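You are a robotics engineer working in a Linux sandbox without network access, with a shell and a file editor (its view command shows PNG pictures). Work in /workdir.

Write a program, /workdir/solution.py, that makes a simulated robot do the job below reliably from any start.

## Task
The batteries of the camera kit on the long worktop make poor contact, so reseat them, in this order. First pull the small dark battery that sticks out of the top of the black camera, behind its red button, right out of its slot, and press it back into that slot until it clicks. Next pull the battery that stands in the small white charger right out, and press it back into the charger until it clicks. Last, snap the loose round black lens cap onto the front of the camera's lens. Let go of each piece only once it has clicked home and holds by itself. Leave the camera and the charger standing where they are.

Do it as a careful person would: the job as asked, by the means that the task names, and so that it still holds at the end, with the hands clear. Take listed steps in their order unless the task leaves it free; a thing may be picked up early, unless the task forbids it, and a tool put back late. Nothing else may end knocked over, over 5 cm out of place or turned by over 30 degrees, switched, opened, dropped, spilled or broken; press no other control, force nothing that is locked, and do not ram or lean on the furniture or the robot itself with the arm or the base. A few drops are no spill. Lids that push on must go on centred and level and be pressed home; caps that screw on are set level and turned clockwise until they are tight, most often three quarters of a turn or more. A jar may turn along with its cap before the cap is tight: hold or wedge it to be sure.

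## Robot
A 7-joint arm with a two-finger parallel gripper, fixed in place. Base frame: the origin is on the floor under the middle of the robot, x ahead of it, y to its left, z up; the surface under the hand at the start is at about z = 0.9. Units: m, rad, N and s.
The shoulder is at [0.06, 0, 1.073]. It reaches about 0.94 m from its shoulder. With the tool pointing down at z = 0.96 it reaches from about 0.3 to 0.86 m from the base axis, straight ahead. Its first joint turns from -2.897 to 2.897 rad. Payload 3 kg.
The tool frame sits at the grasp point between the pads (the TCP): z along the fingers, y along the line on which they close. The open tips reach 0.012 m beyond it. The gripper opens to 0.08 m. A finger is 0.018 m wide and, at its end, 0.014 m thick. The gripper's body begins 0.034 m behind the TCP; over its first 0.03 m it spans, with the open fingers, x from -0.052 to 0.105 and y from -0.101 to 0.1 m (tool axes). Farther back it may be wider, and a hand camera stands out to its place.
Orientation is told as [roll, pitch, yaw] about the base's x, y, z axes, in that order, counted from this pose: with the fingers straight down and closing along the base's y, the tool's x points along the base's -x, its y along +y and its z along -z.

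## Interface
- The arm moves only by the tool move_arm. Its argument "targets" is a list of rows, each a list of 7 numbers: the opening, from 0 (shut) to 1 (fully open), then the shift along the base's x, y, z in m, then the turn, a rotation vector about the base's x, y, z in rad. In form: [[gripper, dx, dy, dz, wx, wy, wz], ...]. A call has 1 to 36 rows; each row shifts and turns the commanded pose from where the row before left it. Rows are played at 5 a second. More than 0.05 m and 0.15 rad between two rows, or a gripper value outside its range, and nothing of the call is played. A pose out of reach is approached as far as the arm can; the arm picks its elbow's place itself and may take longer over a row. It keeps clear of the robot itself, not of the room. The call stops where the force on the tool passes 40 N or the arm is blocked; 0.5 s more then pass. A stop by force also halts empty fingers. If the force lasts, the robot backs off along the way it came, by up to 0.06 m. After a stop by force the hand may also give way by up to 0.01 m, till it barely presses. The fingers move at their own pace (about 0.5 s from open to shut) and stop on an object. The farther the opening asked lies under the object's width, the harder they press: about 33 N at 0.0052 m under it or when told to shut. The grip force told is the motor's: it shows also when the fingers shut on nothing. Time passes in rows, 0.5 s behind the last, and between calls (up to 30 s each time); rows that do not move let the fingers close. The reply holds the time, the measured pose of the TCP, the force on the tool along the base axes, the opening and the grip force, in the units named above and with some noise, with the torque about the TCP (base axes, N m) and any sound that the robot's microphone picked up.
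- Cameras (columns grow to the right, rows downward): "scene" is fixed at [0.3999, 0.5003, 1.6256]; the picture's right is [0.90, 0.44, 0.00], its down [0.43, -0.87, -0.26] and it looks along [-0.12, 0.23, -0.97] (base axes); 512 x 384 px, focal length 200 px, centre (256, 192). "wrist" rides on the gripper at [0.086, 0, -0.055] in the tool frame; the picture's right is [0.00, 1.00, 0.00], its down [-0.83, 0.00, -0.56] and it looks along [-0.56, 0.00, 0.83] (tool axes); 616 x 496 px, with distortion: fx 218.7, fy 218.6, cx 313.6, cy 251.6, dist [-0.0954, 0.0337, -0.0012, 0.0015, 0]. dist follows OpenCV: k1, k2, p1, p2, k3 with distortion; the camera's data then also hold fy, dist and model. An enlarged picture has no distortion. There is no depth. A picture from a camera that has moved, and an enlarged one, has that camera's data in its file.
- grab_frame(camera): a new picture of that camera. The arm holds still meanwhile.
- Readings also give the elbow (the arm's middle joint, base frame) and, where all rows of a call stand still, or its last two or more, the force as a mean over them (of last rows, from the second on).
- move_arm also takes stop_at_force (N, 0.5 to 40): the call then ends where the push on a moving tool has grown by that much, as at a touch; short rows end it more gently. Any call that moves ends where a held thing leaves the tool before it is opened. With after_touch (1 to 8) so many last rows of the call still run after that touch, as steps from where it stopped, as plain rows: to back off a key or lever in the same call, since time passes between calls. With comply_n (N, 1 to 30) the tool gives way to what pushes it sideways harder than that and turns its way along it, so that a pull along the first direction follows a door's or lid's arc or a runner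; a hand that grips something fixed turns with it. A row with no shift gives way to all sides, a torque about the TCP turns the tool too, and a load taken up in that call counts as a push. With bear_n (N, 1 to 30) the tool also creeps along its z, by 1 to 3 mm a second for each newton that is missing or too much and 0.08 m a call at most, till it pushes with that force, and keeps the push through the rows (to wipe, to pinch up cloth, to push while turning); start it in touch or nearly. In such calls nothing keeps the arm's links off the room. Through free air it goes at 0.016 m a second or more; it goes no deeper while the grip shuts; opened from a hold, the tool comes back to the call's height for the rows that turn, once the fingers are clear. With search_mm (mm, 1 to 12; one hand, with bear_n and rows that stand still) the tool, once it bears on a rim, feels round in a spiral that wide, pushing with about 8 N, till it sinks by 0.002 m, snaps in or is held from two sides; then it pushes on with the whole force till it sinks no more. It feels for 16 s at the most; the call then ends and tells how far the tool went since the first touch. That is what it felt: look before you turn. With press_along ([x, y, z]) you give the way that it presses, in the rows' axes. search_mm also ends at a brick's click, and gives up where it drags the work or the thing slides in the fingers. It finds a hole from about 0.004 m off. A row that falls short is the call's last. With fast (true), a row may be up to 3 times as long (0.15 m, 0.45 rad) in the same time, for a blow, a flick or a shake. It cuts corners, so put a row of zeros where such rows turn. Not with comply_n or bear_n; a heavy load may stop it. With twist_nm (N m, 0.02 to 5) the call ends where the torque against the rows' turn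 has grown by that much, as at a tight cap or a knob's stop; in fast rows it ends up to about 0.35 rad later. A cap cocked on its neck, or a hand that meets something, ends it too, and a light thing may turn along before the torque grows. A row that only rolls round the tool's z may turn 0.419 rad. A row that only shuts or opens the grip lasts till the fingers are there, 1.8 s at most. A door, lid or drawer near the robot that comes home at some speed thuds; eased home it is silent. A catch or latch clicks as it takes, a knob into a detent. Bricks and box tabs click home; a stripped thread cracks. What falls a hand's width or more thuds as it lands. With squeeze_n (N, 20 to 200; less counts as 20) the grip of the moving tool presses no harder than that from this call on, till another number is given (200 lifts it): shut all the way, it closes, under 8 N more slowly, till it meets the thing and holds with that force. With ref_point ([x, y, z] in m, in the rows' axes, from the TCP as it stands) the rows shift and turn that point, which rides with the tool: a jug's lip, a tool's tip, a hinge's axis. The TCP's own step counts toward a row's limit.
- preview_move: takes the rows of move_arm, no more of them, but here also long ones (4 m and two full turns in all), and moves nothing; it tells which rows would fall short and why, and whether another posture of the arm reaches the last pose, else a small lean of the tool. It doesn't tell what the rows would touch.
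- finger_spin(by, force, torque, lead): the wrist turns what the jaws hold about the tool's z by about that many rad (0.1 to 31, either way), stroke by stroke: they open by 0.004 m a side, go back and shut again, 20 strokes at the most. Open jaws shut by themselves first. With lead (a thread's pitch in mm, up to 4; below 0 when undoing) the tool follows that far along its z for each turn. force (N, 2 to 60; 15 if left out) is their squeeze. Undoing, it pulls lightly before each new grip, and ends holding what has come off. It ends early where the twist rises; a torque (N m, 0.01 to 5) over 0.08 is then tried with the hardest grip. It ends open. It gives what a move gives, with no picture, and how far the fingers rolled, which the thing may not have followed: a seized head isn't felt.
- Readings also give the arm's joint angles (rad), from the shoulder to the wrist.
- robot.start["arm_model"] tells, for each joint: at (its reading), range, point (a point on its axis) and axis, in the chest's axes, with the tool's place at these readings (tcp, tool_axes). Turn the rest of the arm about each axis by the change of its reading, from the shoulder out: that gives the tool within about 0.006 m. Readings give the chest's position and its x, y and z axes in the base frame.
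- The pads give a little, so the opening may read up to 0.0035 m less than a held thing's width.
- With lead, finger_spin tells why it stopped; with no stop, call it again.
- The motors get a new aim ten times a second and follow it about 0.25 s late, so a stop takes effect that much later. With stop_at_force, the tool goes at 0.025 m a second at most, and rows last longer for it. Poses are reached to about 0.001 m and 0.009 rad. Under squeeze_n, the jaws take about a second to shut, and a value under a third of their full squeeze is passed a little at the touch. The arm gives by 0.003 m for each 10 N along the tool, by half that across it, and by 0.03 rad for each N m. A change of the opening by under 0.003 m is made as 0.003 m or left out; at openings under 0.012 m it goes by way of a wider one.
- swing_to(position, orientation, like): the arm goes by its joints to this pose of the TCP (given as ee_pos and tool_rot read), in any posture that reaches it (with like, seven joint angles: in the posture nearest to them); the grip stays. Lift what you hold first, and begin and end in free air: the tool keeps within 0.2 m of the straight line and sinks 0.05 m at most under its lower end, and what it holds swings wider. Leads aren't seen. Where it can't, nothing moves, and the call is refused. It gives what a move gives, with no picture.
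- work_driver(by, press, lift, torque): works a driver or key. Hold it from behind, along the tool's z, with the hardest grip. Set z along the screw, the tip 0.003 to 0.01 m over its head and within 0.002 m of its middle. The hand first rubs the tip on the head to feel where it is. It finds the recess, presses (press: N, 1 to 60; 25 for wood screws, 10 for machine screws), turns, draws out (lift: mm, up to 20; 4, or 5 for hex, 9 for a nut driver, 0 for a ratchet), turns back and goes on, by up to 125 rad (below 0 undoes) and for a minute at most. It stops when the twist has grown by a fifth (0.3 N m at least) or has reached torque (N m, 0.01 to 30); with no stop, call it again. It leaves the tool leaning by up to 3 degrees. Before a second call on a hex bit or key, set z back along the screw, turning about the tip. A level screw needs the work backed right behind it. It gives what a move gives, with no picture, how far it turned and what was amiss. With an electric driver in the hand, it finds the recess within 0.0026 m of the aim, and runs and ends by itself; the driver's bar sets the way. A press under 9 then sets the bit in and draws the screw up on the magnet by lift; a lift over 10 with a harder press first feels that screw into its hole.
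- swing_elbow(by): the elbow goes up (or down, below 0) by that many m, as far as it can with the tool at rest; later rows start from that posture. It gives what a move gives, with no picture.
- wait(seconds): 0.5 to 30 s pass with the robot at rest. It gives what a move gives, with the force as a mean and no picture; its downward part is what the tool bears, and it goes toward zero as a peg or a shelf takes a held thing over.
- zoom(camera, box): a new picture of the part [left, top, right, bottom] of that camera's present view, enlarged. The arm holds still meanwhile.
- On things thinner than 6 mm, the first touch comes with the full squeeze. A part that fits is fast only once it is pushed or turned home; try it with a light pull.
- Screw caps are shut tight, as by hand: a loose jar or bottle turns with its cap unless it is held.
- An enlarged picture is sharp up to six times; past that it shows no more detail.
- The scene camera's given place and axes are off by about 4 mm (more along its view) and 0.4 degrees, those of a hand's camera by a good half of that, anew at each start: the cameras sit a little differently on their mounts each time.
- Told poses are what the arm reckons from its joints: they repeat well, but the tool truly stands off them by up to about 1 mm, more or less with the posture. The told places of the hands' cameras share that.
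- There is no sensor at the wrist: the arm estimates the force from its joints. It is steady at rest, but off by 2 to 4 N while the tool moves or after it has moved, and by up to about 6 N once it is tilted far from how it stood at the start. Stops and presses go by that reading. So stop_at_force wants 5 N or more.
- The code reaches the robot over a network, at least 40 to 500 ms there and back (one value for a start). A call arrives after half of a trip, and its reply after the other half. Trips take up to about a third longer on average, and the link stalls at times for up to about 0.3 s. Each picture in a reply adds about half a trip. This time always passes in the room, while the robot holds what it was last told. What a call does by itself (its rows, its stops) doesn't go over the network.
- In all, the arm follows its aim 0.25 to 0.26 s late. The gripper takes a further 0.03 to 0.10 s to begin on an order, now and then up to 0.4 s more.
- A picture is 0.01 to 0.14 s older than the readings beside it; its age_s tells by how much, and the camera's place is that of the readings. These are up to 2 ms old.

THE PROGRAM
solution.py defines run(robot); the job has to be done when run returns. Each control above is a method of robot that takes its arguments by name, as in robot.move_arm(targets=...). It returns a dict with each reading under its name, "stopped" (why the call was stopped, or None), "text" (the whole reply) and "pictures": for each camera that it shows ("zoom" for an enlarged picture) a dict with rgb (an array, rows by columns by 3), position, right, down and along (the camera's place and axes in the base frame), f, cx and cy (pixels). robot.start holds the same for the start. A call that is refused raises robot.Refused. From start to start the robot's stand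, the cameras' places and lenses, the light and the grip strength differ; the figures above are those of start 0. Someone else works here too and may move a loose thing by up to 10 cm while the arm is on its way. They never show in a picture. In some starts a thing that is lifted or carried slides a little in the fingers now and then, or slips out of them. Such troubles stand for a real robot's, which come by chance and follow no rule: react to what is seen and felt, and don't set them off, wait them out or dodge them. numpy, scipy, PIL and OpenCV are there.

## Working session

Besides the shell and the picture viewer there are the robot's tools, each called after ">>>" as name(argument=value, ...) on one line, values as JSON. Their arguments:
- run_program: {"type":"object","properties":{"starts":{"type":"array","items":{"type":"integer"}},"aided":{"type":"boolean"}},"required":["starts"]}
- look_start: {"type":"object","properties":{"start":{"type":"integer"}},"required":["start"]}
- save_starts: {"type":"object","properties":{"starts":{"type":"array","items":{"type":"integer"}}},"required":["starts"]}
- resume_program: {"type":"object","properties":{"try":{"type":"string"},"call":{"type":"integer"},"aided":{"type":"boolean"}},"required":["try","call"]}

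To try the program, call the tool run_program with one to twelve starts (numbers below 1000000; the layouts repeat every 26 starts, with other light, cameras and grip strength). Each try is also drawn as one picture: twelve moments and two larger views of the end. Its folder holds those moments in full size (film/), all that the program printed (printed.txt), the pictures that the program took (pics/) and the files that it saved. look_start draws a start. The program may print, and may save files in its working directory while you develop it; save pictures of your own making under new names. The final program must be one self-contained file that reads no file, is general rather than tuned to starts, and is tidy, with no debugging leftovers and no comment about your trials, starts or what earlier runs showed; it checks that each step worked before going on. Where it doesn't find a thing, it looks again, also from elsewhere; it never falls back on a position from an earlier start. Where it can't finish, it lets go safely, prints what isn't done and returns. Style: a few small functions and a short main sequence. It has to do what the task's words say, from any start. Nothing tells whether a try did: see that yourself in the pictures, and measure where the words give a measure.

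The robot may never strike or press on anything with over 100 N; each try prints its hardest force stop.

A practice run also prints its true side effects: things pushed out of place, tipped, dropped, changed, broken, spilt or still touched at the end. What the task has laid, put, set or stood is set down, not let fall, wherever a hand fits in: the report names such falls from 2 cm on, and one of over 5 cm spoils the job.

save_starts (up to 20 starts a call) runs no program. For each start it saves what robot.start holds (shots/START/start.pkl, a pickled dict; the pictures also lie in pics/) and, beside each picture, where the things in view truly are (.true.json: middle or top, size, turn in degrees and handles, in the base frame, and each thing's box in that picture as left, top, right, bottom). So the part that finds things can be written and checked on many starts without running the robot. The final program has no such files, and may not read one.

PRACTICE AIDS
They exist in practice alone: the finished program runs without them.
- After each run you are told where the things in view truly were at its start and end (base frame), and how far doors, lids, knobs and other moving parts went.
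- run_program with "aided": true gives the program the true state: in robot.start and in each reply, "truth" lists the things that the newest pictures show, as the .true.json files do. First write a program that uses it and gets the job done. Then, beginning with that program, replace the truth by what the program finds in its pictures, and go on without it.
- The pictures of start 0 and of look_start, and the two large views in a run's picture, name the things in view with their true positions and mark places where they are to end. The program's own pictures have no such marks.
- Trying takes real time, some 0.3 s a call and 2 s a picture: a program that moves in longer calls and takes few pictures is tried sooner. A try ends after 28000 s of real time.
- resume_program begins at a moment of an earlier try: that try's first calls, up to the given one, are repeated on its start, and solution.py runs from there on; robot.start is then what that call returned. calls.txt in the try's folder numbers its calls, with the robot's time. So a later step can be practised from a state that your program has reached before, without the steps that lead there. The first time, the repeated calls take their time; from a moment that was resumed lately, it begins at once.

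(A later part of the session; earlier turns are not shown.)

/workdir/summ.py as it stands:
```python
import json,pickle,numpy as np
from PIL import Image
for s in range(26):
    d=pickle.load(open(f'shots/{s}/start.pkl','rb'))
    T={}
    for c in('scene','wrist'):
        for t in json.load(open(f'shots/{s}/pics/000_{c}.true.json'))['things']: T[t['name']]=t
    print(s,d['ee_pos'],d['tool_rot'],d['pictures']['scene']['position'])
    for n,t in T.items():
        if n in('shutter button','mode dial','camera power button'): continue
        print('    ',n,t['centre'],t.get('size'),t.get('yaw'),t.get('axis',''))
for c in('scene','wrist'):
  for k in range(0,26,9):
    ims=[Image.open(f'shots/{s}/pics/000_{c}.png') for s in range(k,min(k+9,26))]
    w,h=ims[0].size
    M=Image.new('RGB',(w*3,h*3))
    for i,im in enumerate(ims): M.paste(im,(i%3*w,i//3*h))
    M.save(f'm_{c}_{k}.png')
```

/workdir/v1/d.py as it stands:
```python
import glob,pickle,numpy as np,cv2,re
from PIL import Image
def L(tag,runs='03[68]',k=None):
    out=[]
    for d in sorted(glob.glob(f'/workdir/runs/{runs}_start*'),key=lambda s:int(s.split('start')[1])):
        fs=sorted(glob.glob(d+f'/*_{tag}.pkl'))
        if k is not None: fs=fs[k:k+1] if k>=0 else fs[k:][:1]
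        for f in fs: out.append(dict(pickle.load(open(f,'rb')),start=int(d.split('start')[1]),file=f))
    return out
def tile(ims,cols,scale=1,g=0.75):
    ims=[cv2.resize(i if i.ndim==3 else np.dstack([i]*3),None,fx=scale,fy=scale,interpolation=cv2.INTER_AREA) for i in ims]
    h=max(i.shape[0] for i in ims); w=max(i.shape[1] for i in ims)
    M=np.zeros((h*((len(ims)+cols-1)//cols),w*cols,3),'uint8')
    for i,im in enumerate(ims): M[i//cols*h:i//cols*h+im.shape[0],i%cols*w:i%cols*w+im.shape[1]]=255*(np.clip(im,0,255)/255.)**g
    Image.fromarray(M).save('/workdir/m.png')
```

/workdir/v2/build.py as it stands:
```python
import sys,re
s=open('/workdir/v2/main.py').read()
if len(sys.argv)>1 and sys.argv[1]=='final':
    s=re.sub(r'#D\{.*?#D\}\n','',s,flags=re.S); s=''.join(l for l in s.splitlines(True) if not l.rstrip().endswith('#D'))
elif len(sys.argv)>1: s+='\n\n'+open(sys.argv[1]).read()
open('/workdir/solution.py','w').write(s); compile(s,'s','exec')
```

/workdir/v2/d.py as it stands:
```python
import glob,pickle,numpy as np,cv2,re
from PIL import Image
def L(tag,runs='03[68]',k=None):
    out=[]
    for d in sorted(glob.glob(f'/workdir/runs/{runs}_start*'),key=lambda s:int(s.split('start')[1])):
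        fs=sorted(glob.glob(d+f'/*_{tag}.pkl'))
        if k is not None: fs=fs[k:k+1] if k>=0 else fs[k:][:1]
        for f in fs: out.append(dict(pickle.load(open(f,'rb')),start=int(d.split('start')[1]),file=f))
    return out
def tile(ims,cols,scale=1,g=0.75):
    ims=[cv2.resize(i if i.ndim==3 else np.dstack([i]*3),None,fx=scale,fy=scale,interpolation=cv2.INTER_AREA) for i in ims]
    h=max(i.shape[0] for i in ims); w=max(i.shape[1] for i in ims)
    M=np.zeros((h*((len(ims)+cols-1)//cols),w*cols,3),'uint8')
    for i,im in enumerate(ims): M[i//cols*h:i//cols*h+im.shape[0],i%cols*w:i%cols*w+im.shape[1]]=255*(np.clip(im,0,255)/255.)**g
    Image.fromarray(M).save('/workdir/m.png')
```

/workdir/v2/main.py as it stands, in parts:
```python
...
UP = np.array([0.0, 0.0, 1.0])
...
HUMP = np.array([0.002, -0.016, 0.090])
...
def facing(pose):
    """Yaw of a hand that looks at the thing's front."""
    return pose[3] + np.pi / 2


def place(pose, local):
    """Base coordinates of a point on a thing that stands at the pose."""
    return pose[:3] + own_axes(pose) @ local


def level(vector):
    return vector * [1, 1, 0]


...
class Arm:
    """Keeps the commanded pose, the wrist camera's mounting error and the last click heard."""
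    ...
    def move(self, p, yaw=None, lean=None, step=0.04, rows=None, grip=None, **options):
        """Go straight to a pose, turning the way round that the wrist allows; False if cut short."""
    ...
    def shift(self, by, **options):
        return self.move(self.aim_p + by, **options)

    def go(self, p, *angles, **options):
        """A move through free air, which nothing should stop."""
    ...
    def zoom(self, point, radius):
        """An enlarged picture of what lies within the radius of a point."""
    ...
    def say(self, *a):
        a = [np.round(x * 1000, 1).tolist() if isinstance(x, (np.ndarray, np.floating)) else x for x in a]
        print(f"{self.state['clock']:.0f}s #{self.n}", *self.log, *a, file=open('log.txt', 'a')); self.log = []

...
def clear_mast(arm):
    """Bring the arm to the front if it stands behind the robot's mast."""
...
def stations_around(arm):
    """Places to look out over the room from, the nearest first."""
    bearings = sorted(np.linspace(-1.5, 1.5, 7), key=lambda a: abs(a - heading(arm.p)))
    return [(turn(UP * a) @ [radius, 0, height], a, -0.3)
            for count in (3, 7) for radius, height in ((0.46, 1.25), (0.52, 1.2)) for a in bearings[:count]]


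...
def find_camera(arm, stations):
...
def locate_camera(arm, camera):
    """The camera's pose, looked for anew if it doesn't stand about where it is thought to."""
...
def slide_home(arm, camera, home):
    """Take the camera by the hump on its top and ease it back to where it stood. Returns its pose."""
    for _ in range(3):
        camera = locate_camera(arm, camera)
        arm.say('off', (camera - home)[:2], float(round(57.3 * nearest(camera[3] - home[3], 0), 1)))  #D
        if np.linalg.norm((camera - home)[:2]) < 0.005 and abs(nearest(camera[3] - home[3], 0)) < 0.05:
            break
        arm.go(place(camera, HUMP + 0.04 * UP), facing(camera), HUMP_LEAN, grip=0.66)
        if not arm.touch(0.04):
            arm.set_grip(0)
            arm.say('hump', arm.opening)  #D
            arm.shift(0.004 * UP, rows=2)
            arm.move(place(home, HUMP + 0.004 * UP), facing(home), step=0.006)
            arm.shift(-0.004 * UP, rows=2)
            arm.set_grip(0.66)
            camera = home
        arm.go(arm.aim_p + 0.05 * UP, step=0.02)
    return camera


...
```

>>> run_program(starts=[58,59,60,61,62,63,64,65,66,67,68,69])

```text
start 58: the program ran to its end; ended at 152 s after 112 calls; force stops 0; side effects: none; picture: runs/072_start58/film.png
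truly, at the start (base frame, m): camera middle [0.31, 0.726, 0.948], turned 0.0 degrees; battery charger middle [0.1, 0.776, 0.921], turned 0.0 degrees; lens focus ring middle [0.312, 0.682, 0.937], turned to 0.0 degrees (shut 0.0, open 90.0)
truly, at the end (base frame, m): camera middle [0.312, 0.728, 0.948], turned 1.0 degrees; battery charger middle [0.099, 0.777, 0.921], turned 0.0 degrees; lens focus ring middle [0.314, 0.684, 0.937], turned to 0.8 degrees (shut 0.0, open 90.0); shutter button middle [0.26, 0.7, 0.973], slid to -0.0 (shut 0.0, open 0.002); lens cap middle [0.314, 0.662, 0.937], turned 1.0 degrees; camera power button middle [0.26, 0.723, 0.973], slid to -0.0 (shut 0.0, open 0.002); mode dial middle [0.356, 0.739, 0.978], turned to 0.0 degrees (shut 0.0, open 200.0); camera battery middle [0.263, 0.751, 0.963], turned 1.0 degrees; spare battery middle [0.099, 0.783, 0.948], turned 0.0 degrees; top drawer middle [0.368, 0.578, 0.769], slid to 0.0 (shut 0.0, open 0.475); teaspoon middle [0.58, 0.66, 0.907], turned 10.0 degrees; battery charger cord middle [0.118, 0.95, 0.935]; jar of chickpeas middle [0.214, 0.999, 1.342], turned 17.0 degrees
truly, parts that move: lens focus ring turns from 0 (shut) to 90 (open) degrees: 0 at the start, 0 to 0.9 on the way, 0.8 at the end; shutter button slides from 0 (shut) to 2 (open) mm: -0 at the start, -0 to -0 on the way, -0 at the end; camera power button slides from 0 (shut) to 2 (open) mm: -0 at the start, -0 to -0 on the way, -0 at the end; mode dial turns from 0 (shut) to 200 (open) degrees: 0 at the start, 0 to 0 on the way, 0 at the end; top drawer slides from 0 (shut) to 475 (open) mm: 0 at the start, 0 to 0 on the way, 0 at the end; second drawer slides from 0 (shut) to 475 (open) mm: 0 at the start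, 0 to 0 on the way, 0 at the end; kettle lid turns from 0 (shut) to 82 (open) degrees: -0 at the start, -0 to -0 on the way, -0 at the end; kettle switch turns from 0 (shut) to 14 (open) degrees: 0 at the start, 0 to 0 on the way, 0 at the end

start 59: the program ran to its end; ended at 131 s after 104 calls; force stops 0; side effects: none; picture: runs/072_start59/film.png
truly, at the start (base frame, m): camera middle [0.31, 0.676, 0.948], turned 0.0 degrees; battery charger middle [0.1, 0.726, 0.921], turned 0.0 degrees; lens focus ring middle [0.312, 0.632, 0.937], turned to 0.0 degrees (shut 0.0, open 90.0)
truly, at the end (base frame, m): camera middle [0.31, 0.677, 0.948], turned 1.0 degrees; battery charger middle [0.1, 0.726, 0.921], turned 0.0 degrees; lens focus ring middle [0.313, 0.633, 0.937], turned to 0.7 degrees (shut 0.0, open 90.0); shutter button middle [0.258, 0.65, 0.973], slid to -0.0 (shut 0.0, open 0.002); lens cap middle [0.313, 0.611, 0.937], turned 1.0 degrees; camera power button middle [0.258, 0.673, 0.973], slid to -0.0 (shut 0.0, open 0.002); mode dial middle [0.354, 0.689, 0.978], turned to 0.0 degrees (shut 0.0, open 200.0); camera battery middle [0.261, 0.7, 0.963], turned 1.0 degrees; spare battery middle [0.1, 0.732, 0.948], turned 0.0 degrees; top drawer middle [0.368, 0.528, 0.769], slid to 0.0 (shut 0.0, open 0.475); teaspoon middle [0.58, 0.61, 0.907], turned 10.0 degrees; battery charger cord middle [0.119, 0.9, 0.935]; jar of chickpeas middle [0.214, 0.949, 1.342], turned 17.0 degrees
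truly, parts that move: lens focus ring turns from 0 (shut) to 90 (open) degrees: 0 at the start, 0 to 0.7 on the way, 0.7 at the end; shutter button slides from 0 (shut) to 2 (open) mm: -0 at the start, -0 to -0 on the way, -0 at the end; mode dial turns from 0 (shut) to 200 (open) degrees: 0 at the start, 0 to 0 on the way, 0 at the end; top drawer slides from 0 (shut) to 475 (open) mm: 0 at the start, 0 to 0 on the way, 0 at the end; camera power button slides from 0 (shut) to 2 (open) mm: -0 at the start, -0 to -0 on the way, -0 at the end; second drawer slides from 0 (shut) to 475 (open) mm: 0 at the start, 0 to 0 on the way, 0 at the end; kettle lid turns from 0 (shut) to 82 (open) degrees: -0 at the start, -0 to -0 on the way, -0 at the end; kettle switch turns from 0 (shut) to 14 (open) degrees: 0 at the start, 0 to 0 on the way, 0 at the end

start 60: the program ran to its end; ended at 125 s after 101 calls; force stops 0; side effects: none; picture: runs/072_start60/film.png
truly, at the start (base frame, m): camera middle [0.36, 0.626, 0.948], turned 0.0 degrees; battery charger middle [0.15, 0.676, 0.921], turned 0.0 degrees; lens focus ring middle [0.362, 0.582, 0.937], turned to 0.0 degrees (shut 0.0, open 90.0); tea towel middle [-0.152, 0.69, 0.903], its own corners [[-0.266, 0.523, 0.901], [-0.261, 0.525, 0.903], [-0.262, 0.532, 0.904], [-0.262, 0.536, 0.906]], 27% lying open; kitchen roll middle [-0.098, 0.893, 1.181], turned 0.0 degrees; spare battery middle [0.15, 0.682, 0.947], turned 0.0 degrees
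truly, at the end (base frame, m): camera middle [0.362, 0.628, 0.948], turned 2.0 degrees; battery charger middle [0.149, 0.676, 0.921], turned 0.0 degrees; lens focus ring middle [0.365, 0.584, 0.937], turned to 0.3 degrees (shut 0.0, open 90.0); shutter button middle [0.31, 0.599, 0.973], slid to -0.0 (shut 0.0, open 0.002); lens cap middle [0.366, 0.562, 0.937], turned 2.0 degrees; camera power button middle [0.31, 0.622, 0.973], slid to -0.0 (shut 0.0, open 0.002); mode dial middle [0.405, 0.64, 0.978], turned to 0.0 degrees (shut 0.0, open 200.0); camera battery middle [0.312, 0.65, 0.963], turned 1.0 degrees; spare battery middle [0.149, 0.683, 0.948], turned 0.0 degrees; teaspoon middle [0.63, 0.56, 0.907], turned 10.0 degrees; battery charger cord middle [0.168, 0.85, 0.935]; jar of chickpeas middle [0.264, 0.899, 1.342], turned 17.0 degrees
truly, parts that move: lens focus ring turns from 0 (shut) to 90 (open) degrees: 0 at the start, 0 to 0.5 on the way, 0.3 at the end; shutter button slides from 0 (shut) to 2 (open) mm: -0 at the start, -0 to -0 on the way, -0 at the end; mode dial turns from 0 (shut) to 200 (open) degrees: 0 at the start, 0 to 0 on the way, 0 at the end; camera power button slides from 0 (shut) to 2 (open) mm: -0 at the start, -0 to -0 on the way, -0 at the end; kettle lid turns from 0 (shut) to 82 (open) degrees: -0 at the start, -0 to -0 on the way, -0 at the end; kettle switch turns from 0 (shut) to 14 (open) degrees: 0 at the start, 0 to 0 on the way, 0 at the end

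start 61: the program ran to its end; ended at 129 s after 101 calls; force stops 0; side effects: none; picture: runs/072_start61/film.png
truly, at the start (base frame, m): camera middle [0.676, -0.36, 0.948], turned -90.0 degrees; battery charger middle [0.726, -0.15, 0.921], turned -90.0 degrees; lens focus ring middle [0.632, -0.362, 0.937], turned to 0.0 degrees (shut 0.0, open 90.0)
truly, at the end (base frame, m): camera middle [0.677, -0.362, 0.948], turned -89.0 degrees; battery charger middle [0.726, -0.15, 0.921], turned -90.0 degrees; lens focus ring middle [0.634, -0.364, 0.937], turned to 0.8 degrees (shut 0.0, open 90.0); shutter button middle [0.65, -0.31, 0.973], slid to -0.0 (shut 0.0, open 0.002); lens cap middle [0.612, -0.364, 0.937], turned -89.0 degrees; camera power button middle [0.673, -0.31, 0.973], slid to -0.0 (shut 0.0, open 0.002); mode dial middle [0.689, -0.405, 0.978], turned to 0.0 degrees (shut 0.0, open 200.0); camera battery middle [0.7, -0.312, 0.963], turned -89.0 degrees; spare battery middle [0.732, -0.15, 0.948], turned -90.0 degrees; top drawer middle [0.528, -0.418, 0.769], slid to 0.0 (shut 0.0, open 0.475); teaspoon middle [0.61, -0.63, 0.907], turned -80.0 degrees; battery charger cord middle [0.9, -0.169, 0.935]; jar of chickpeas middle [0.949, -0.264, 1.342], turned -73.0 degrees
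truly, parts that move: lens focus ring turns from 0 (shut) to 90 (open) degrees: 0 at the start, 0 to 0.9 on the way, 0.8 at the end; shutter button slides from 0 (shut) to 2 (open) mm: -0 at the start, -0 to -0 on the way, -0 at the end; mode dial turns from 0 (shut) to 200 (open) degrees: 0 at the start, 0 to 0 on the way, 0 at the end; top drawer slides from 0 (shut) to 475 (open) mm: 0 at the start, 0 to 0 on the way, 0 at the end; camera power button slides from 0 (shut) to 2 (open) mm: -0 at the start, -0 to -0 on the way, -0 at the end; second drawer slides from 0 (shut) to 475 (open) mm: 0 at the start, 0 to 0 on the way, 0 at the end; kettle lid turns from 0 (shut) to 82 (open) degrees: -0 at the start, -0 to -0 on the way, -0 at the end; kettle switch turns from 0 (shut) to 14 (open) degrees: 0 at the start, 0 to 0 on the way, 0 at the end

start 62: the program ran to its end; ended at 129 s after 105 calls; force stops 0; side effects: none; picture: runs/072_start62/film.png
truly, at the start (base frame, m): camera middle [0.31, 0.726, 0.948], turned 0.0 degrees; battery charger middle [0.1, 0.776, 0.921], turned 0.0 degrees; lens focus ring middle [0.312, 0.682, 0.937], turned to 0.0 degrees (shut 0.0, open 90.0)
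truly, at the end (base frame, m): camera middle [0.313, 0.729, 0.948], turned 1.0 degrees; battery charger middle [0.1, 0.777, 0.921], turned 0.0 degrees; lens focus ring middle [0.315, 0.685, 0.937], turned to 0.7 degrees (shut 0.0, open 90.0); shutter button middle [0.261, 0.701, 0.973], slid to -0.0 (shut 0.0, open 0.002); lens cap middle [0.316, 0.663, 0.937], turned 1.0 degrees; camera power button middle [0.261, 0.724, 0.973], slid to -0.0 (shut 0.0, open 0.002); mode dial middle [0.357, 0.74, 0.978], turned to 0.0 degrees (shut 0.0, open 200.0); camera battery middle [0.264, 0.752, 0.963], turned 1.0 degrees; spare battery middle [0.1, 0.783, 0.948], turned 0.0 degrees; teaspoon middle [0.58, 0.66, 0.907], turned 10.0 degrees; battery charger cord middle [0.118, 0.95, 0.935]; jar of chickpeas middle [0.214, 0.999, 1.342], turned 17.0 degrees
truly, parts that move: lens focus ring turns from 0 (shut) to 90 (open) degrees: 0 at the start, 0 to 0.8 on the way, 0.7 at the end; shutter button slides from 0 (shut) to 2 (open) mm: -0 at the start, -0 to -0 on the way, -0 at the end; camera power button slides from 0 (shut) to 2 (open) mm: -0 at the start, -0 to -0 on the way, -0 at the end; mode dial turns from 0 (shut) to 200 (open) degrees: 0 at the start, 0 to 0 on the way, 0 at the end; top drawer slides from 0 (shut) to 475 (open) mm: 0 at the start, 0 to 0 on the way, 0 at the end; second drawer slides from 0 (shut) to 475 (open) mm: 0 at the start, 0 to 0 on the way, 0 at the end; kettle lid turns from 0 (shut) to 82 (open) degrees: -0 at the start, -0 to -0 on the way, -0 at the end; kettle switch turns from 0 (shut) to 14 (open) degrees: 0 at the start, 0 to 0 on the way, 0 at the end

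start 63: the program ran to its end; ended at 194 s after 150 calls; force stops 0; side effects: none; picture: runs/072_start63/film.png
truly, at the start (base frame, m): camera middle [0.31, 0.676, 0.948], turned 0.0 degrees; battery charger middle [0.1, 0.726, 0.921], turned 0.0 degrees; lens focus ring middle [0.312, 0.632, 0.937], turned to 0.0 degrees (shut 0.0, open 90.0); lens cap middle [0.5, 0.5, 0.905], turned 0.0 degrees
truly, at the end (base frame, m): camera middle [0.311, 0.677, 0.948], turned 0.0 degrees; battery charger middle [0.1, 0.727, 0.921], turned 0.0 degrees; lens focus ring middle [0.313, 0.633, 0.937], turned to 3.5 degrees (shut 0.0, open 90.0); shutter button middle [0.259, 0.65, 0.973], slid to -0.0 (shut 0.0, open 0.002); lens cap middle [0.313, 0.611, 0.937], turned -180.0 degrees; camera power button middle [0.259, 0.673, 0.973], slid to -0.0 (shut 0.0, open 0.002); mode dial middle [0.355, 0.688, 0.978], turned to 0.0 degrees (shut 0.0, open 200.0); camera battery middle [0.261, 0.7, 0.963], turned 1.0 degrees; spare battery middle [0.101, 0.734, 0.948], turned 0.0 degrees; top drawer middle [0.368, 0.528, 0.769], slid to 0.0 (shut 0.0, open 0.475); teaspoon middle [0.58, 0.61, 0.907], turned 10.0 degrees; battery charger cord middle [0.119, 0.9, 0.935]; jar of chickpeas middle [0.214, 0.949, 1.342], turned 17.0 degrees
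truly, parts that move: lens focus ring turns from 0 (shut) to 90 (open) degrees: 0 at the start, 0 to 3.5 on the way, 3.5 at the end; shutter button slides from 0 (shut) to 2 (open) mm: -0 at the start, -0 to -0 on the way, -0 at the end; camera power button slides from 0 (shut) to 2 (open) mm: -0 at the start, -0 to -0 on the way, -0 at the end; mode dial turns from 0 (shut) to 200 (open) degrees: 0 at the start, 0 to 0 on the way, 0 at the end; top drawer slides from 0 (shut) to 475 (open) mm: 0 at the start, 0 to 0 on the way, 0 at the end; second drawer slides from 0 (shut) to 475 (open) mm: 0 at the start, 0 to 0 on the way, 0 at the end; kettle lid turns from 0 (shut) to 82 (open) degrees: -0 at the start, -0 to -0 on the way, -0 at the end; kettle switch turns from 0 (shut) to 14 (open) degrees: 0 at the start, 0 to 0 on the way, 0 at the end

start 64: the program ran to its end; ended at 145 s after 101 calls; force stops 0; side effects: none; picture: runs/072_start64/film.png
truly, at the start (base frame, m): camera middle [0.36, 0.626, 0.948], turned 0.0 degrees; battery charger middle [0.15, 0.676, 0.921], turned 0.0 degrees; lens focus ring middle [0.362, 0.582, 0.937], turned to 0.0 degrees (shut 0.0, open 90.0); shutter button middle [0.308, 0.599, 0.973], slid to -0.0 (shut 0.0, open 0.002); lens cap middle [0.55, 0.45, 0.905], turned 0.0 degrees; mode dial middle [0.404, 0.637, 0.978], turned to 0.0 degrees (shut 0.0, open 200.0); camera power button middle [0.308, 0.622, 0.973], slid to -0.0 (shut 0.0, open 0.002); camera battery middle [0.311, 0.649, 0.962], turned 0.0 degrees; teaspoon middle [0.63, 0.56, 0.907], turned 10.0 degrees
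truly, at the end (base frame, m): camera middle [0.361, 0.627, 0.948], turned 1.0 degrees; battery charger middle [0.15, 0.676, 0.921], turned 0.0 degrees; lens focus ring middle [0.364, 0.583, 0.937], turned to 0.5 degrees (shut 0.0, open 90.0); shutter button middle [0.31, 0.599, 0.973], slid to -0.0 (shut 0.0, open 0.002); lens cap middle [0.365, 0.562, 0.937], turned 1.0 degrees; camera power button middle [0.309, 0.622, 0.973], slid to -0.0 (shut 0.0, open 0.002); mode dial middle [0.405, 0.639, 0.978], turned to 0.0 degrees (shut 0.0, open 200.0); camera battery middle [0.312, 0.65, 0.963], turned 1.0 degrees; spare battery middle [0.15, 0.683, 0.948], turned 0.0 degrees; top drawer middle [0.418, 0.478, 0.769], slid to 0.0 (shut 0.0, open 0.475); teaspoon middle [0.63, 0.56, 0.907], turned 10.0 degrees; battery charger cord middle [0.169, 0.85, 0.935]; jar of chickpeas middle [0.264, 0.899, 1.342], turned 17.0 degrees
truly, parts that move: lens focus ring turns from 0 (shut) to 90 (open) degrees: 0 at the start, 0 to 0.6 on the way, 0.5 at the end; shutter button slides from 0 (shut) to 2 (open) mm: -0 at the start, -0 to -0 on the way, -0 at the end; mode dial turns from 0 (shut) to 200 (open) degrees: 0 at the start, 0 to 0 on the way, 0 at the end; camera power button slides from 0 (shut) to 2 (open) mm: -0 at the start, -0 to -0 on the way, -0 at the end; top drawer slides from 0 (shut) to 475 (open) mm: 0 at the start, 0 to 0 on the way, 0 at the end; second drawer slides from 0 (shut) to 475 (open) mm: 0 at the start, 0 to 0 on the way, 0 at the end; kettle lid turns from 0 (shut) to 82 (open) degrees: -0 at the start, -0 to -0 on the way, -0 at the end; kettle switch turns from 0 (shut) to 14 (open) degrees: 0 at the start, 0 to 0 on the way, 0 at the end

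start 65: the program ran to its end; ended at 165 s after 101 calls; force stops 0; side effects: none; picture: runs/072_start65/film.png
truly, at the start (base frame, m): camera middle [0.676, -0.36, 0.948], turned -90.0 degrees; battery charger middle [0.726, -0.15, 0.921], turned -90.0 degrees; lens focus ring middle [0.632, -0.362, 0.937], turned to 0.0 degrees (shut 0.0, open 90.0); tea towel middle [0.74, 0.152, 0.903], its own corners [[0.573, 0.266, 0.901], [0.575, 0.261, 0.903], [0.582, 0.262, 0.904], [0.586, 0.262, 0.906]], 27% lying open; spare battery middle [0.732, -0.15, 0.947], turned -90.0 degrees
truly, at the end (base frame, m): camera middle [0.678, -0.362, 0.948], turned -88.0 degrees; battery charger middle [0.726, -0.15, 0.921], turned -90.0 degrees; lens focus ring middle [0.634, -0.366, 0.937], turned to 0.5 degrees (shut 0.0, open 90.0); shutter button middle [0.649, -0.311, 0.973], slid to -0.0 (shut 0.0, open 0.002); lens cap middle [0.613, -0.366, 0.937], turned -88.0 degrees; camera power button middle [0.672, -0.31, 0.973], slid to -0.0 (shut 0.0, open 0.002); mode dial middle [0.691, -0.405, 0.978], turned to 0.0 degrees (shut 0.0, open 200.0); camera battery middle [0.7, -0.312, 0.963], turned -88.0 degrees; spare battery middle [0.732, -0.15, 0.948], turned -90.0 degrees; top drawer middle [0.528, -0.418, 0.769], slid to 0.0 (shut 0.0, open 0.475); teaspoon middle [0.61, -0.63, 0.907], turned -80.0 degrees; battery charger cord middle [0.9, -0.169, 0.935]; jar of chickpeas middle [0.949, -0.264, 1.342], turned -73.0 degrees
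truly, parts that move: lens focus ring turns from 0 (shut) to 90 (open) degrees: 0 at the start, 0 to 0.6 on the way, 0.5 at the end; shutter button slides from 0 (shut) to 2 (open) mm: -0 at the start, -0 to -0 on the way, -0 at the end; mode dial turns from 0 (shut) to 200 (open) degrees: 0 at the start, 0 to 0 on the way, 0 at the end; top drawer slides from 0 (shut) to 475 (open) mm: 0 at the start, 0 to 0 on the way, 0 at the end; camera power button slides from 0 (shut) to 2 (open) mm: -0 at the start, -0 to -0 on the way, -0 at the end; second drawer slides from 0 (shut) to 475 (open) mm: 0 at the start, 0 to 0 on the way, 0 at the end; kettle lid turns from 0 (shut) to 82 (open) degrees: -0 at the start, -0 to -0 on the way, -0 at the end; kettle switch turns from 0 (shut) to 14 (open) degrees: 0 at the start, 0 to 0 on the way, 0 at the end

start 66: the program ran to its end; ended at 126 s after 102 calls; force stops 0; side effects: none; picture: runs/072_start66/film.png
truly, at the start (base frame, m): camera middle [0.31, 0.726, 0.948], turned 0.0 degrees; battery charger middle [0.1, 0.776, 0.921], turned 0.0 degrees; lens focus ring middle [0.312, 0.682, 0.937], turned to 0.0 degrees (shut 0.0, open 90.0); lens cap middle [0.5, 0.55, 0.905], turned 0.0 degrees; shutter button middle [0.258, 0.699, 0.973], slid to -0.0 (shut 0.0, open 0.002)
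truly, at the end (base frame, m): camera middle [0.312, 0.727, 0.948], turned 1.0 degrees; battery charger middle [0.1, 0.777, 0.921], turned 0.0 degrees; lens focus ring middle [0.314, 0.683, 0.937], turned to 0.9 degrees (shut 0.0, open 90.0); shutter button middle [0.26, 0.699, 0.973], slid to -0.0 (shut 0.0, open 0.002); lens cap middle [0.315, 0.661, 0.937], turned 1.0 degrees; camera power button middle [0.26, 0.722, 0.973], slid to -0.0 (shut 0.0, open 0.002); mode dial middle [0.356, 0.739, 0.978], turned to 0.0 degrees (shut 0.0, open 200.0); camera battery middle [0.262, 0.75, 0.963], turned 1.0 degrees; spare battery middle [0.1, 0.784, 0.948], turned 0.0 degrees; top drawer middle [0.368, 0.578, 0.769], slid to 0.0 (shut 0.0, open 0.475); teaspoon middle [0.58, 0.66, 0.907], turned 10.0 degrees; battery charger cord middle [0.119, 0.95, 0.935]; jar of chickpeas middle [0.214, 0.999, 1.342], turned 17.0 degrees
truly, parts that move: lens focus ring turns from 0 (shut) to 90 (open) degrees: 0 at the start, 0 to 0.9 on the way, 0.9 at the end; shutter button slides from 0 (shut) to 2 (open) mm: -0 at the start, -0 to -0 on the way, -0 at the end; camera power button slides from 0 (shut) to 2 (open) mm: -0 at the start, -0 to -0 on the way, -0 at the end; mode dial turns from 0 (shut) to 200 (open) degrees: 0 at the start, 0 to 0 on the way, 0 at the end; top drawer slides from 0 (shut) to 475 (open) mm: 0 at the start, 0 to 0 on the way, 0 at the end; second drawer slides from 0 (shut) to 475 (open) mm: 0 at the start, 0 to 0 on the way, 0 at the end; kettle lid turns from 0 (shut) to 82 (open) degrees: -0 at the start, -0 to -0 on the way, -0 at the end; kettle switch turns from 0 (shut) to 14 (open) degrees: 0 at the start, 0 to 0 on the way, 0 at the end

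start 67: the program ran to its end; ended at 164 s after 102 calls; force stops 0; side effects: none; picture: runs/072_start67/film.png
truly, at the start (base frame, m): camera middle [0.31, 0.676, 0.948], turned 0.0 degrees; battery charger middle [0.1, 0.726, 0.921], turned 0.0 degrees; lens focus ring middle [0.312, 0.632, 0.937], turned to 0.0 degrees (shut 0.0, open 90.0); spare battery middle [0.1, 0.732, 0.947], turned 0.0 degrees
truly, at the end (base frame, m): camera middle [0.311, 0.678, 0.948], turned 1.0 degrees; battery charger middle [0.1, 0.726, 0.921], turned 0.0 degrees; lens focus ring middle [0.314, 0.635, 0.937], turned to 0.9 degrees (shut 0.0, open 90.0); shutter button middle [0.26, 0.65, 0.973], slid to -0.0 (shut 0.0, open 0.002); lens cap middle [0.315, 0.613, 0.937], turned 1.0 degrees; camera power button middle [0.259, 0.673, 0.973], slid to -0.0 (shut 0.0, open 0.002); mode dial middle [0.355, 0.69, 0.978], turned to 0.0 degrees (shut 0.0, open 200.0); camera battery middle [0.262, 0.701, 0.963], turned 1.0 degrees; spare battery middle [0.1, 0.732, 0.948], turned 0.0 degrees; teaspoon middle [0.58, 0.61, 0.907], turned 10.0 degrees; battery charger cord middle [0.119, 0.9, 0.935]; jar of chickpeas middle [0.214, 0.949, 1.342], turned 17.0 degrees
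truly, parts that move: lens focus ring turns from 0 (shut) to 90 (open) degrees: 0 at the start, 0 to 1 on the way, 0.9 at the end; mode dial turns from 0 (shut) to 200 (open) degrees: 0 at the start, 0 to 0 on the way, 0 at the end; top drawer slides from 0 (shut) to 475 (open) mm: 0 at the start, 0 to 0 on the way, 0 at the end; shutter button slides from 0 (shut) to 2 (open) mm: -0 at the start, -0 to -0 on the way, -0 at the end; camera power button slides from 0 (shut) to 2 (open) mm: -0 at the start, -0 to -0 on the way, -0 at the end; kettle lid turns from 0 (shut) to 82 (open) degrees: -0 at the start, -0 to -0 on the way, -0 at the end; kettle switch turns from 0 (shut) to 14 (open) degrees: 0 at the start, 0 to 0 on the way, 0 at the end

start 68: the program ran to its end; ended at 179 s after 112 calls; force stops 0; side effects: none; picture: runs/072_start68/film.png
truly, at the start (base frame, m): camera middle [0.676, -0.36, 0.948], turned -90.0 degrees; battery charger middle [0.726, -0.15, 0.921], turned -90.0 degrees; lens focus ring middle [0.632, -0.362, 0.937], turned to 0.0 degrees (shut 0.0, open 90.0); shutter button middle [0.649, -0.308, 0.973], slid to -0.0 (shut 0.0, open 0.002); spare battery middle [0.732, -0.15, 0.947], turned -90.0 degrees; camera battery middle [0.699, -0.311, 0.962], turned -90.0 degrees
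truly, at the end (base frame, m): camera middle [0.678, -0.361, 0.948], turned -88.0 degrees; battery charger middle [0.726, -0.149, 0.921], turned -90.0 degrees; lens focus ring middle [0.634, -0.364, 0.937], turned to 0.6 degrees (shut 0.0, open 90.0); shutter button middle [0.65, -0.31, 0.973], slid to -0.0 (shut 0.0, open 0.002); lens cap middle [0.613, -0.365, 0.937], turned -88.0 degrees; camera power button middle [0.673, -0.309, 0.973], slid to -0.0 (shut 0.0, open 0.002); mode dial middle [0.691, -0.405, 0.978], turned to 0.0 degrees (shut 0.0, open 200.0); camera battery middle [0.7, -0.311, 0.963], turned -88.0 degrees; spare battery middle [0.732, -0.149, 0.948], turned -90.0 degrees; top drawer middle [0.528, -0.418, 0.769], slid to 0.0 (shut 0.0, open 0.475); teaspoon middle [0.61, -0.63, 0.907], turned -80.0 degrees; battery charger cord middle [0.9, -0.168, 0.935]; jar of chickpeas middle [0.949, -0.264, 1.342], turned -73.0 degrees
truly, parts that move: lens focus ring turns from 0 (shut) to 90 (open) degrees: 0 at the start, 0 to 0.6 on the way, 0.6 at the end; shutter button slides from 0 (shut) to 2 (open) mm: -0 at the start, -0 to -0 on the way, -0 at the end; mode dial turns from 0 (shut) to 200 (open) degrees: 0 at the start, 0 to 0 on the way, 0 at the end; top drawer slides from 0 (shut) to 475 (open) mm: 0 at the start, 0 to 0 on the way, 0 at the end; camera power button slides from 0 (shut) to 2 (open) mm: -0 at the start, -0 to -0 on the way, -0 at the end; second drawer slides from 0 (shut) to 475 (open) mm: 0 at the start, 0 to 0 on the way, 0 at the end; kettle lid turns from 0 (shut) to 82 (open) degrees: -0 at the start, -0 to -0 on the way, -0 at the end; kettle switch turns from 0 (shut) to 14 (open) degrees: 0 at the start, 0 to 0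 on the way, 0 at the end

start 69: the program ran to its end; ended at 167 s after 117 calls; force stops 0; side effects: camera was pushed out of place; picture: runs/072_start69/film.png
truly, at the start (base frame, m): camera middle [0.31, 0.726, 0.948], turned 0.0 degrees; battery charger middle [0.1, 0.776, 0.921], turned 0.0 degrees; lens focus ring middle [0.312, 0.682, 0.937], turned to 0.0 degrees (shut 0.0, open 90.0); shutter button middle [0.258, 0.699, 0.973], slid to -0.0 (shut 0.0, open 0.002); camera power button middle [0.258, 0.722, 0.973], slid to -0.0 (shut 0.0, open 0.002); camera battery middle [0.261, 0.749, 0.962], turned 0.0 degrees; mode dial middle [0.354, 0.737, 0.978], turned to 0.0 degrees (shut 0.0, open 200.0); spare battery middle [0.1, 0.782, 0.947], turned 0.0 degrees; lens cap middle [0.5, 0.55, 0.905], turned 0.0 degrees
truly, at the end (base frame, m): camera middle [0.302, 0.828, 0.948], turned 37.0 degrees; battery charger middle [0.1, 0.776, 0.921], turned 0.0 degrees; lens focus ring middle [0.33, 0.794, 0.937], turned to 0.8 degrees (shut 0.0, open 90.0); shutter button middle [0.277, 0.775, 0.973], slid to -0.0 (shut 0.0, open 0.002); camera power button middle [0.263, 0.794, 0.973], slid to -0.0 (shut 0.0, open 0.002); mode dial middle [0.331, 0.863, 0.978], turned to 0.0 degrees (shut 0.0, open 200.0); camera battery middle [0.249, 0.818, 0.963], turned 36.0 degrees; lens cap middle [0.343, 0.777, 0.937], turned 37.0 degrees; spare battery middle [0.1, 0.783, 0.948], turned 0.0 degrees; battery charger cord middle [0.119, 0.95, 0.935]; battery charger plug middle [0.13, 1.051, 1.07], turned 0.0 degrees; kettle base plug middle [0.52, 1.051, 1.07], turned 0.0 degrees; kettle base cord middle [0.582, 0.998, 0.93]; top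 drawer middle [0.368, 0.578, 0.769], slid to 0.0 (shut 0.0, open 0.475); jar of chickpeas middle [0.214, 0.999, 1.342], turned 17.0 degrees; jar of corn flakes middle [0.102, 0.999, 1.342], turned 9.0 degrees
truly, parts that move: lens focus ring turns from 0 (shut) to 90 (open) degrees: 0 at the start, 0 to 0.9 on the way, 0.8 at the end; shutter button slides from 0 (shut) to 2 (open) mm: -0 at the start, -0 to -0 on the way, -0 at the end; camera power button slides from 0 (shut) to 2 (open) mm: -0 at the start, -0 to -0 on the way, -0 at the end; mode dial turns from 0 (shut) to 200 (open) degrees: 0 at the start, 0 to 0 on the way, 0 at the end; top drawer slides from 0 (shut) to 475 (open) mm: 0 at the start, 0 to 0 on the way, 0 at the end; second drawer slides from 0 (shut) to 475 (open) mm: 0 at the start, 0 to 0 on the way, 0 at the end; kettle lid turns from 0 (shut) to 82 (open) degrees: -0 at the start, -0 to -0 on the way, -0 at the end; kettle switch turns from 0 (shut) to 14 (open) degrees: 0 at the start, 0 to 0 on the way, 0 at the end
Stopped: a pose is out of reach. Not done: fit the lens cap.
```

```bash
cd /workdir/v2; python summ.py 072; tail -12 ../runs/072_start69/log.txt
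```

```text
58 151s swing [1.979 -0.328 0.382 0.632 0.037 1.299 0.988]; swing [0.606 -0.344 -0.005 0.681 0.003 1.264 -0.009]; swing [0.546 -0.368 0.049 1.972 0.021 1.538 -0.009]; enter [-0.6 1.1 29.6] 0.0293; arrow [1.3 -0.8 4.0]; in; in; T(0.2,-1.1); off [-2.7 20.6] 0.7; DONE
59 131s enter [-0.0 -0.6 28.9] 0.0294; arrow [0.7 0.8 4.0]; in; in; T(1.0,-1.3); off [-1.9 21.2] 0.1; DONE
60 125s seat [-0.2 0.1 1.2] F 1.8; in; seat [-0.3 0.3 1.1] F 2.4; in; T(-0.7,-0.9); off [-2.6 19.9] 0.3; DONE
61 129s survey 3.5 [0.7 -0.1 -6.9 -2.5 0.8 0.4]; in; <release:pop>; released False; <press_top:snap>; top True; seat [-0.4 -0.2 0.7] F 1.8; in; T(0.3,-1.2); off [20.5 1.1] -0.1; DONE
62 129s in; enter [-0.0 -0.7 15.6] 0.0295; arrow [-0.5 1.0 4.0]; in; inhand [-1.3 0.7 -3.8]; T(-0.2,-1.2); off [-2.8 19.7] 0.4; DONE
63 193s in; in; f(1.6,0.3); f(0.9,0.4); off [-6.4 64.5] 7.4; T(0.5,-1.9); off [0.3 21.3] -0.5; DONE
64 144s in; in; T(0.3,-1.8); off [-1.9 20.4] 0.3; DONE
65 164s in; lever -0.08 False; in; T(-0.8,-0.8); off [21.2 1.5] 0.1; DONE
66 126s in; enter [0.1 -0.2 6.7] 0.0295; T(-0.2,-1.6); off [-0.9 21.3] -0.0; DONE
67 163s in; in; T(0.1,-1.2); off [-1.5 21.3] 0.4; DONE
68 178s in; <pull_out:stopped in row 5: the held thing left the tool; the>; out [-0.2 0.5 52.6] 0.0; in; inhand [-0.2 0.0 -4.4]; T(0.7,-1.0); off [21.1 2.1] 0.1; DONE
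69 164s in; <pull_out:stopped in row 5: the held thing left the tool; the>; out [0.1 0.2 46.1] 0.0; in; T(0.3,-1.1); off [-1.8 20.8] 0.4; <slide_home:stopped in row 4: the held thing left the tool; t>; lens 3 1.4; off [-10.1 96.2] 36.3; <slide_home:out of reach, approached as far as the arm can: r>; <slide_home:out of reach, approached as far as the arm can: r>; <slide_home:out of reach, approached as far as the arm can: r>; FAILED a pose is out of reach
110s #17 lens 3 -0.5 
117s #19 examine lens cap [497.6, 548.9, 909.0] True
125s #19 capgrip [498.8, 550.6, 900.0] True 130.0 0.0571
135s #20 inhand [0.0, -0.2, 0.7]
136s #20 [tap_on:snap] tap True [0.3, 18.7, -1.1] [-2.9, 1.6, -3.4]
139s #21 on [-0.6, 0.6, -0.0] True
142s #22 lens 3 -0.3 
142s #22 off [-1.8, 20.8] 0.4
150s #22 hump 0.0389
159s #23 [slide_home:stopped in row 4: the held thing left the tool; the commanded pose is ] lens 3 1.4 
159s #23 off [-10.1, 96.2] 36.3
164s #23 [slide_home:out of reach, approached as far as the arm can: ro] [slide_home:out of reach, approached as far as the arm can: ro] [slide_home:out of reach, approached as far as the arm can: ro] FAILED a pose is out of reach
```

View /workdir/runs/072_start69/film.png

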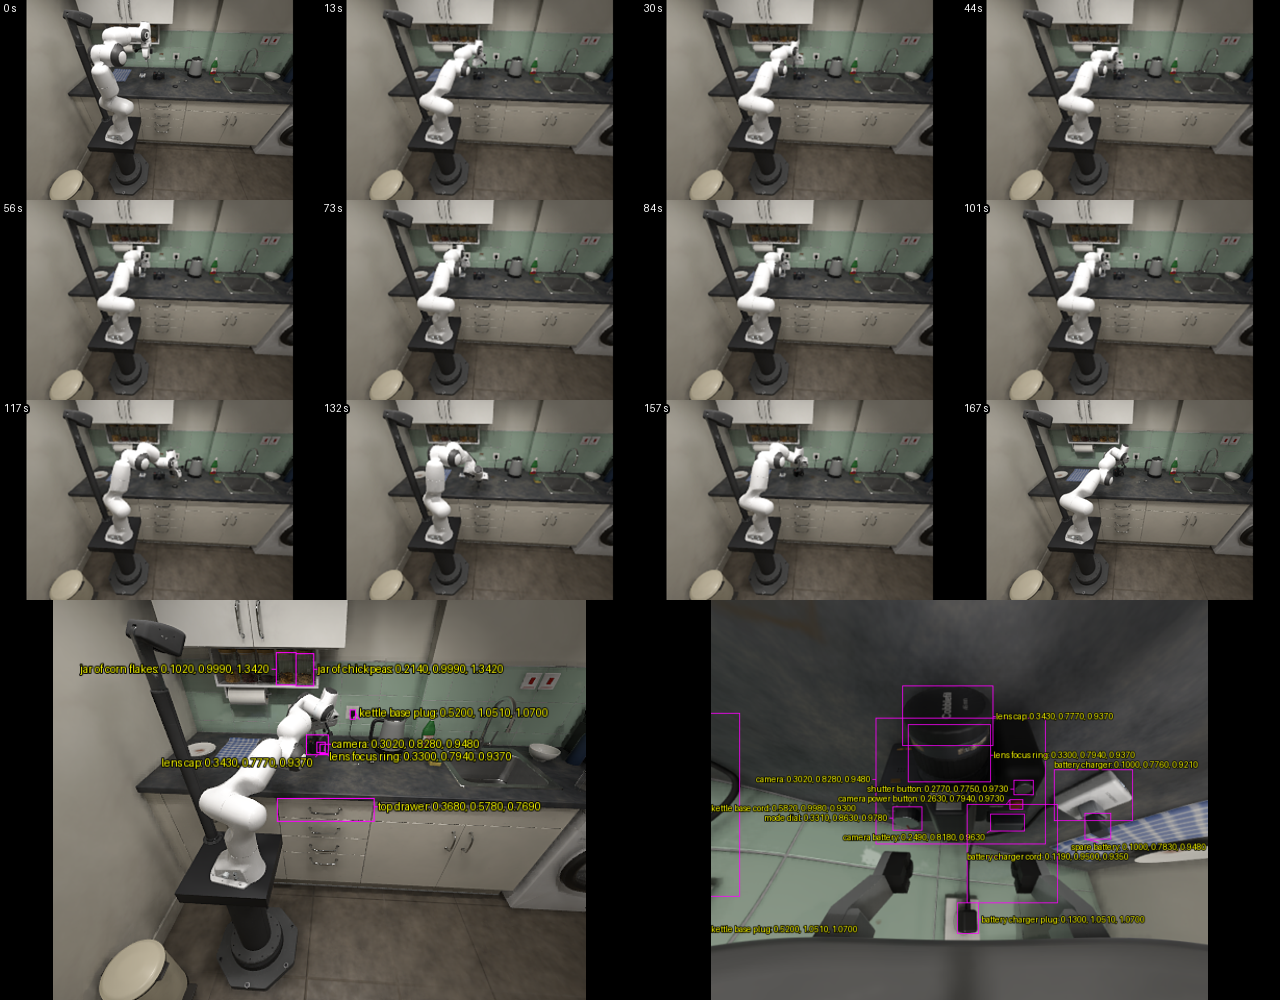

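```bash
cd /workdir/v2; tail -22 ../runs/072_start69/calls.txt; cat > t10.py <<'E'
def run(robot):
    arm=Arm(robot); arm.grip=0
    def show(tag):
        r=robot.zoom(camera='wrist',box=[58,50,558,452])
        print(tag,[l for l in arm.state['text'].splitlines() if l.startswith('heard')],np.round(arm.p,4),arm.state.get('force'),arm.opening,arm.state.get('stopped'),[(t['centre'],t['yaw'],t['tilt']) for t in r['truth'] if t['name'] in('camera',)])
    show('0')
    arm.state=robot.wait(seconds=1); show('wait')
E
python build.py t10.py
```

```text
96 137.5 s move_arm
97 138.8 s move_arm
98 139.1 s zoom
99 140.9 s move_arm
100 142.1 s move_arm
101 142.3 s zoom
102 144.0 s move_arm
103 148.9 s move_arm
104 150.5 s move_arm
105 151.6 s move_arm
106 153.2 s move_arm
107 154.4 s move_arm
108 155.9 s move_arm
109 157.3 s move_arm
110 158.8 s move_arm
111 159.1 s zoom
112 162.2 s move_arm
113 163.1 s move_arm
114 164.1 s move_arm
115 165.4 s move_arm
116 166.4 s move_arm
117 167.3 s move_arm
```

>>> resume_program(try="072_start69", call=106, aided=true)

```text
start 69: the program ran to its end; ended at 156 s after 4 calls; force stops 0; side effects: camera was pushed out of place; picture: runs/073_start69/film.png
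truly, at the start (base frame, m): camera middle [0.31, 0.726, 0.948], turned 0.0 degrees; battery charger middle [0.1, 0.776, 0.921], turned 0.0 degrees; lens focus ring middle [0.312, 0.682, 0.937], turned to 0.0 degrees (shut 0.0, open 90.0); shutter button middle [0.258, 0.699, 0.973], slid to -0.0 (shut 0.0, open 0.002); camera power button middle [0.258, 0.722, 0.973], slid to -0.0 (shut 0.0, open 0.002); camera battery middle [0.261, 0.749, 0.962], turned 0.0 degrees; mode dial middle [0.354, 0.737, 0.978], turned to 0.0 degrees (shut 0.0, open 200.0); spare battery middle [0.1, 0.782, 0.947], turned 0.0 degrees; lens cap middle [0.5, 0.55, 0.905], turned 0.0 degrees
truly, at the end (base frame, m): camera middle [0.302, 0.828, 0.948], turned 37.0 degrees; battery charger middle [0.1, 0.776, 0.921], turned 0.0 degrees; lens focus ring middle [0.33, 0.794, 0.937], turned to 0.8 degrees (shut 0.0, open 90.0); shutter button middle [0.277, 0.775, 0.973], slid to -0.0 (shut 0.0, open 0.002); lens cap middle [0.343, 0.777, 0.937], turned 37.0 degrees; camera power button middle [0.263, 0.794, 0.973], slid to -0.0 (shut 0.0, open 0.002); camera battery middle [0.249, 0.818, 0.963], turned 36.0 degrees; spare battery middle [0.1, 0.783, 0.948], turned 0.0 degrees; top drawer middle [0.368, 0.578, 0.769], slid to 0.0 (shut 0.0, open 0.475); battery charger cord middle [0.119, 0.95, 0.935]; battery charger plug middle [0.13, 1.051, 1.07], turned 0.0 degrees; second drawer middle [0.368, 0.578, 0.628], slid to 0.0 (shut 0.0, open 0.475); kettle base plug middle [0.52, 1.051, 1.07], turned 0.0 degrees; kettle base cord middle [0.582, 0.998, 0.93]; kettle middle [0.727, 0.85, 1.014], turned 180.0 degrees
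truly, parts that move: lens focus ring turns from 0 (shut) to 90 (open) degrees: 0 at the start, 0 to 0.9 on the way, 0.8 at the end; shutter button slides from 0 (shut) to 2 (open) mm: -0 at the start, -0 to -0 on the way, -0 at the end; camera power button slides from 0 (shut) to 2 (open) mm: -0 at the start, -0 to -0 on the way, -0 at the end; mode dial turns from 0 (shut) to 200 (open) degrees: 0 at the start, 0 to 0 on the way, 0 at the end; top drawer slides from 0 (shut) to 475 (open) mm: 0 at the start, 0 to 0 on the way, 0 at the end; second drawer slides from 0 (shut) to 475 (open) mm: 0 at the start, 0 to 0 on the way, 0 at the end; kettle lid turns from 0 (shut) to 82 (open) degrees: -0 at the start, -0 to -0 on the way, -0 at the end; kettle switch turns from 0 (shut) to 14 (open) degrees: 0 at the start, 0 to 0 on the way, 0 at the end
0 [] [0.3148 0.7112 0.995 ] [-1.0, 0.7, 1.1] 0.0 stopped in row 4: the held thing left the tool; the commanded pose is now the measured one [([0.302, 0.828, 0.948], 37.0, 0)]
wait [] [0.3149 0.7112 0.9947] [-1.0, 0.8, 0.3] 0.0 None [([0.302, 0.828, 0.948], 37.0, 0)]
```

```bash
cd /workdir/v2; python - <<'E'
from d import *
import importlib.util,sys
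spec=importlib.util.spec_from_file_location('m','main.py'); m=importlib.util.module_from_spec(spec); spec.loader.exec_module(m)
ps=[p for p in L('survey_camera','072') if p['start']==61]
ims=[]
pose=np.r_[0.676,-0.36,0.9,-np.pi/2]
for p in ps: ims.append(p['rgb'])
ims+=[p['rgb'] for p in L('aim_at_lens','072') if p['start']==61][:2]
ims+=[p['rgb'] for p in L('cap_stays_on','072') if p['start']==61][:1]
tile(ims,3,0.75,0.6)
E
grep -h -o '"name": "[a-z ]*button"[^}]*}' ../shots/*/pics/*.true.json | sort | uniq -c | sort -rn | grep -v -E 'shutter|power' | head -5
```

```text
(no output)
```

View /workdir/m.png

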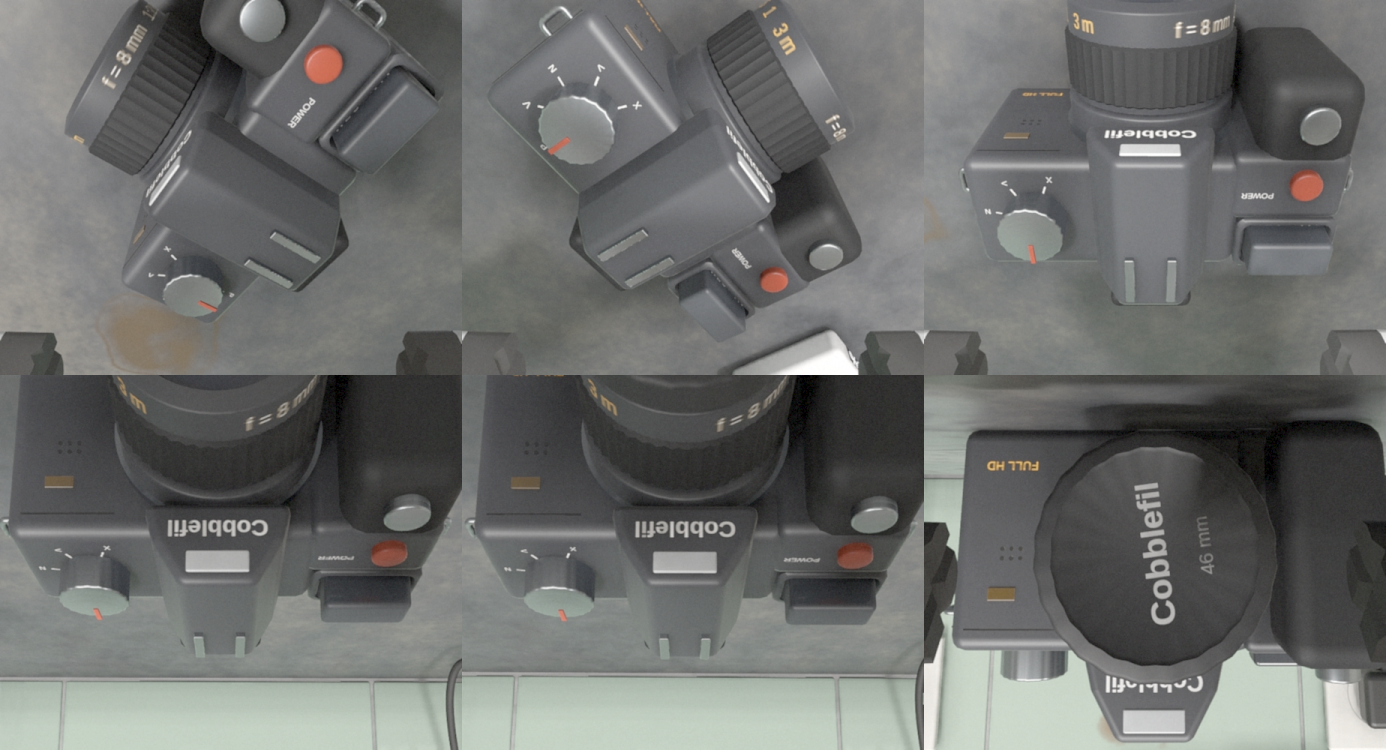

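```bash
cd /workdir/v2; python - <<'E'
s=open('main.py').read()
def rep(a,b):
    global s
    assert s.count(a)==1,(s.count(a),a)
    s=s.replace(a,b)
rep('''            arm.shift(0.004 * UP, rows=2)
            arm.move(place(home, HUMP + 0.004 * UP), facing(home), step=0.006)
            arm.shift(-0.004 * UP, rows=2)
''','''            arm.move(level(place(home, HUMP)) + arm.aim_p[2] * UP, facing(home), step=0.004)
''')
open('main.py','w').write(s)
E
cat > t10.py <<'E'
def run(robot):
    try: run2(robot)
    except Failed as e: print('failed',e)
def run2(robot):
    arm=Arm(robot); clear_mast(arm)
    camera=find_camera(arm, stations_around(arm))
    rng=np.random.default_rng(1)
    arm.go(place(camera, [0, -0.12, 0.2]))
    camera=home=locate_camera(arm,camera)
    for k in range(8):
        away=np.append(place(home,[rng.uniform(-.008,.008),rng.uniform(.02,.05),0]),home[3]+rng.uniform(-.12,.12))
        camera=slide_home(arm,camera,away); camera=slide_home(arm,camera,home)
    arm.say('DONE')
E
python build.py t10.py
```

```text
(no output)
```

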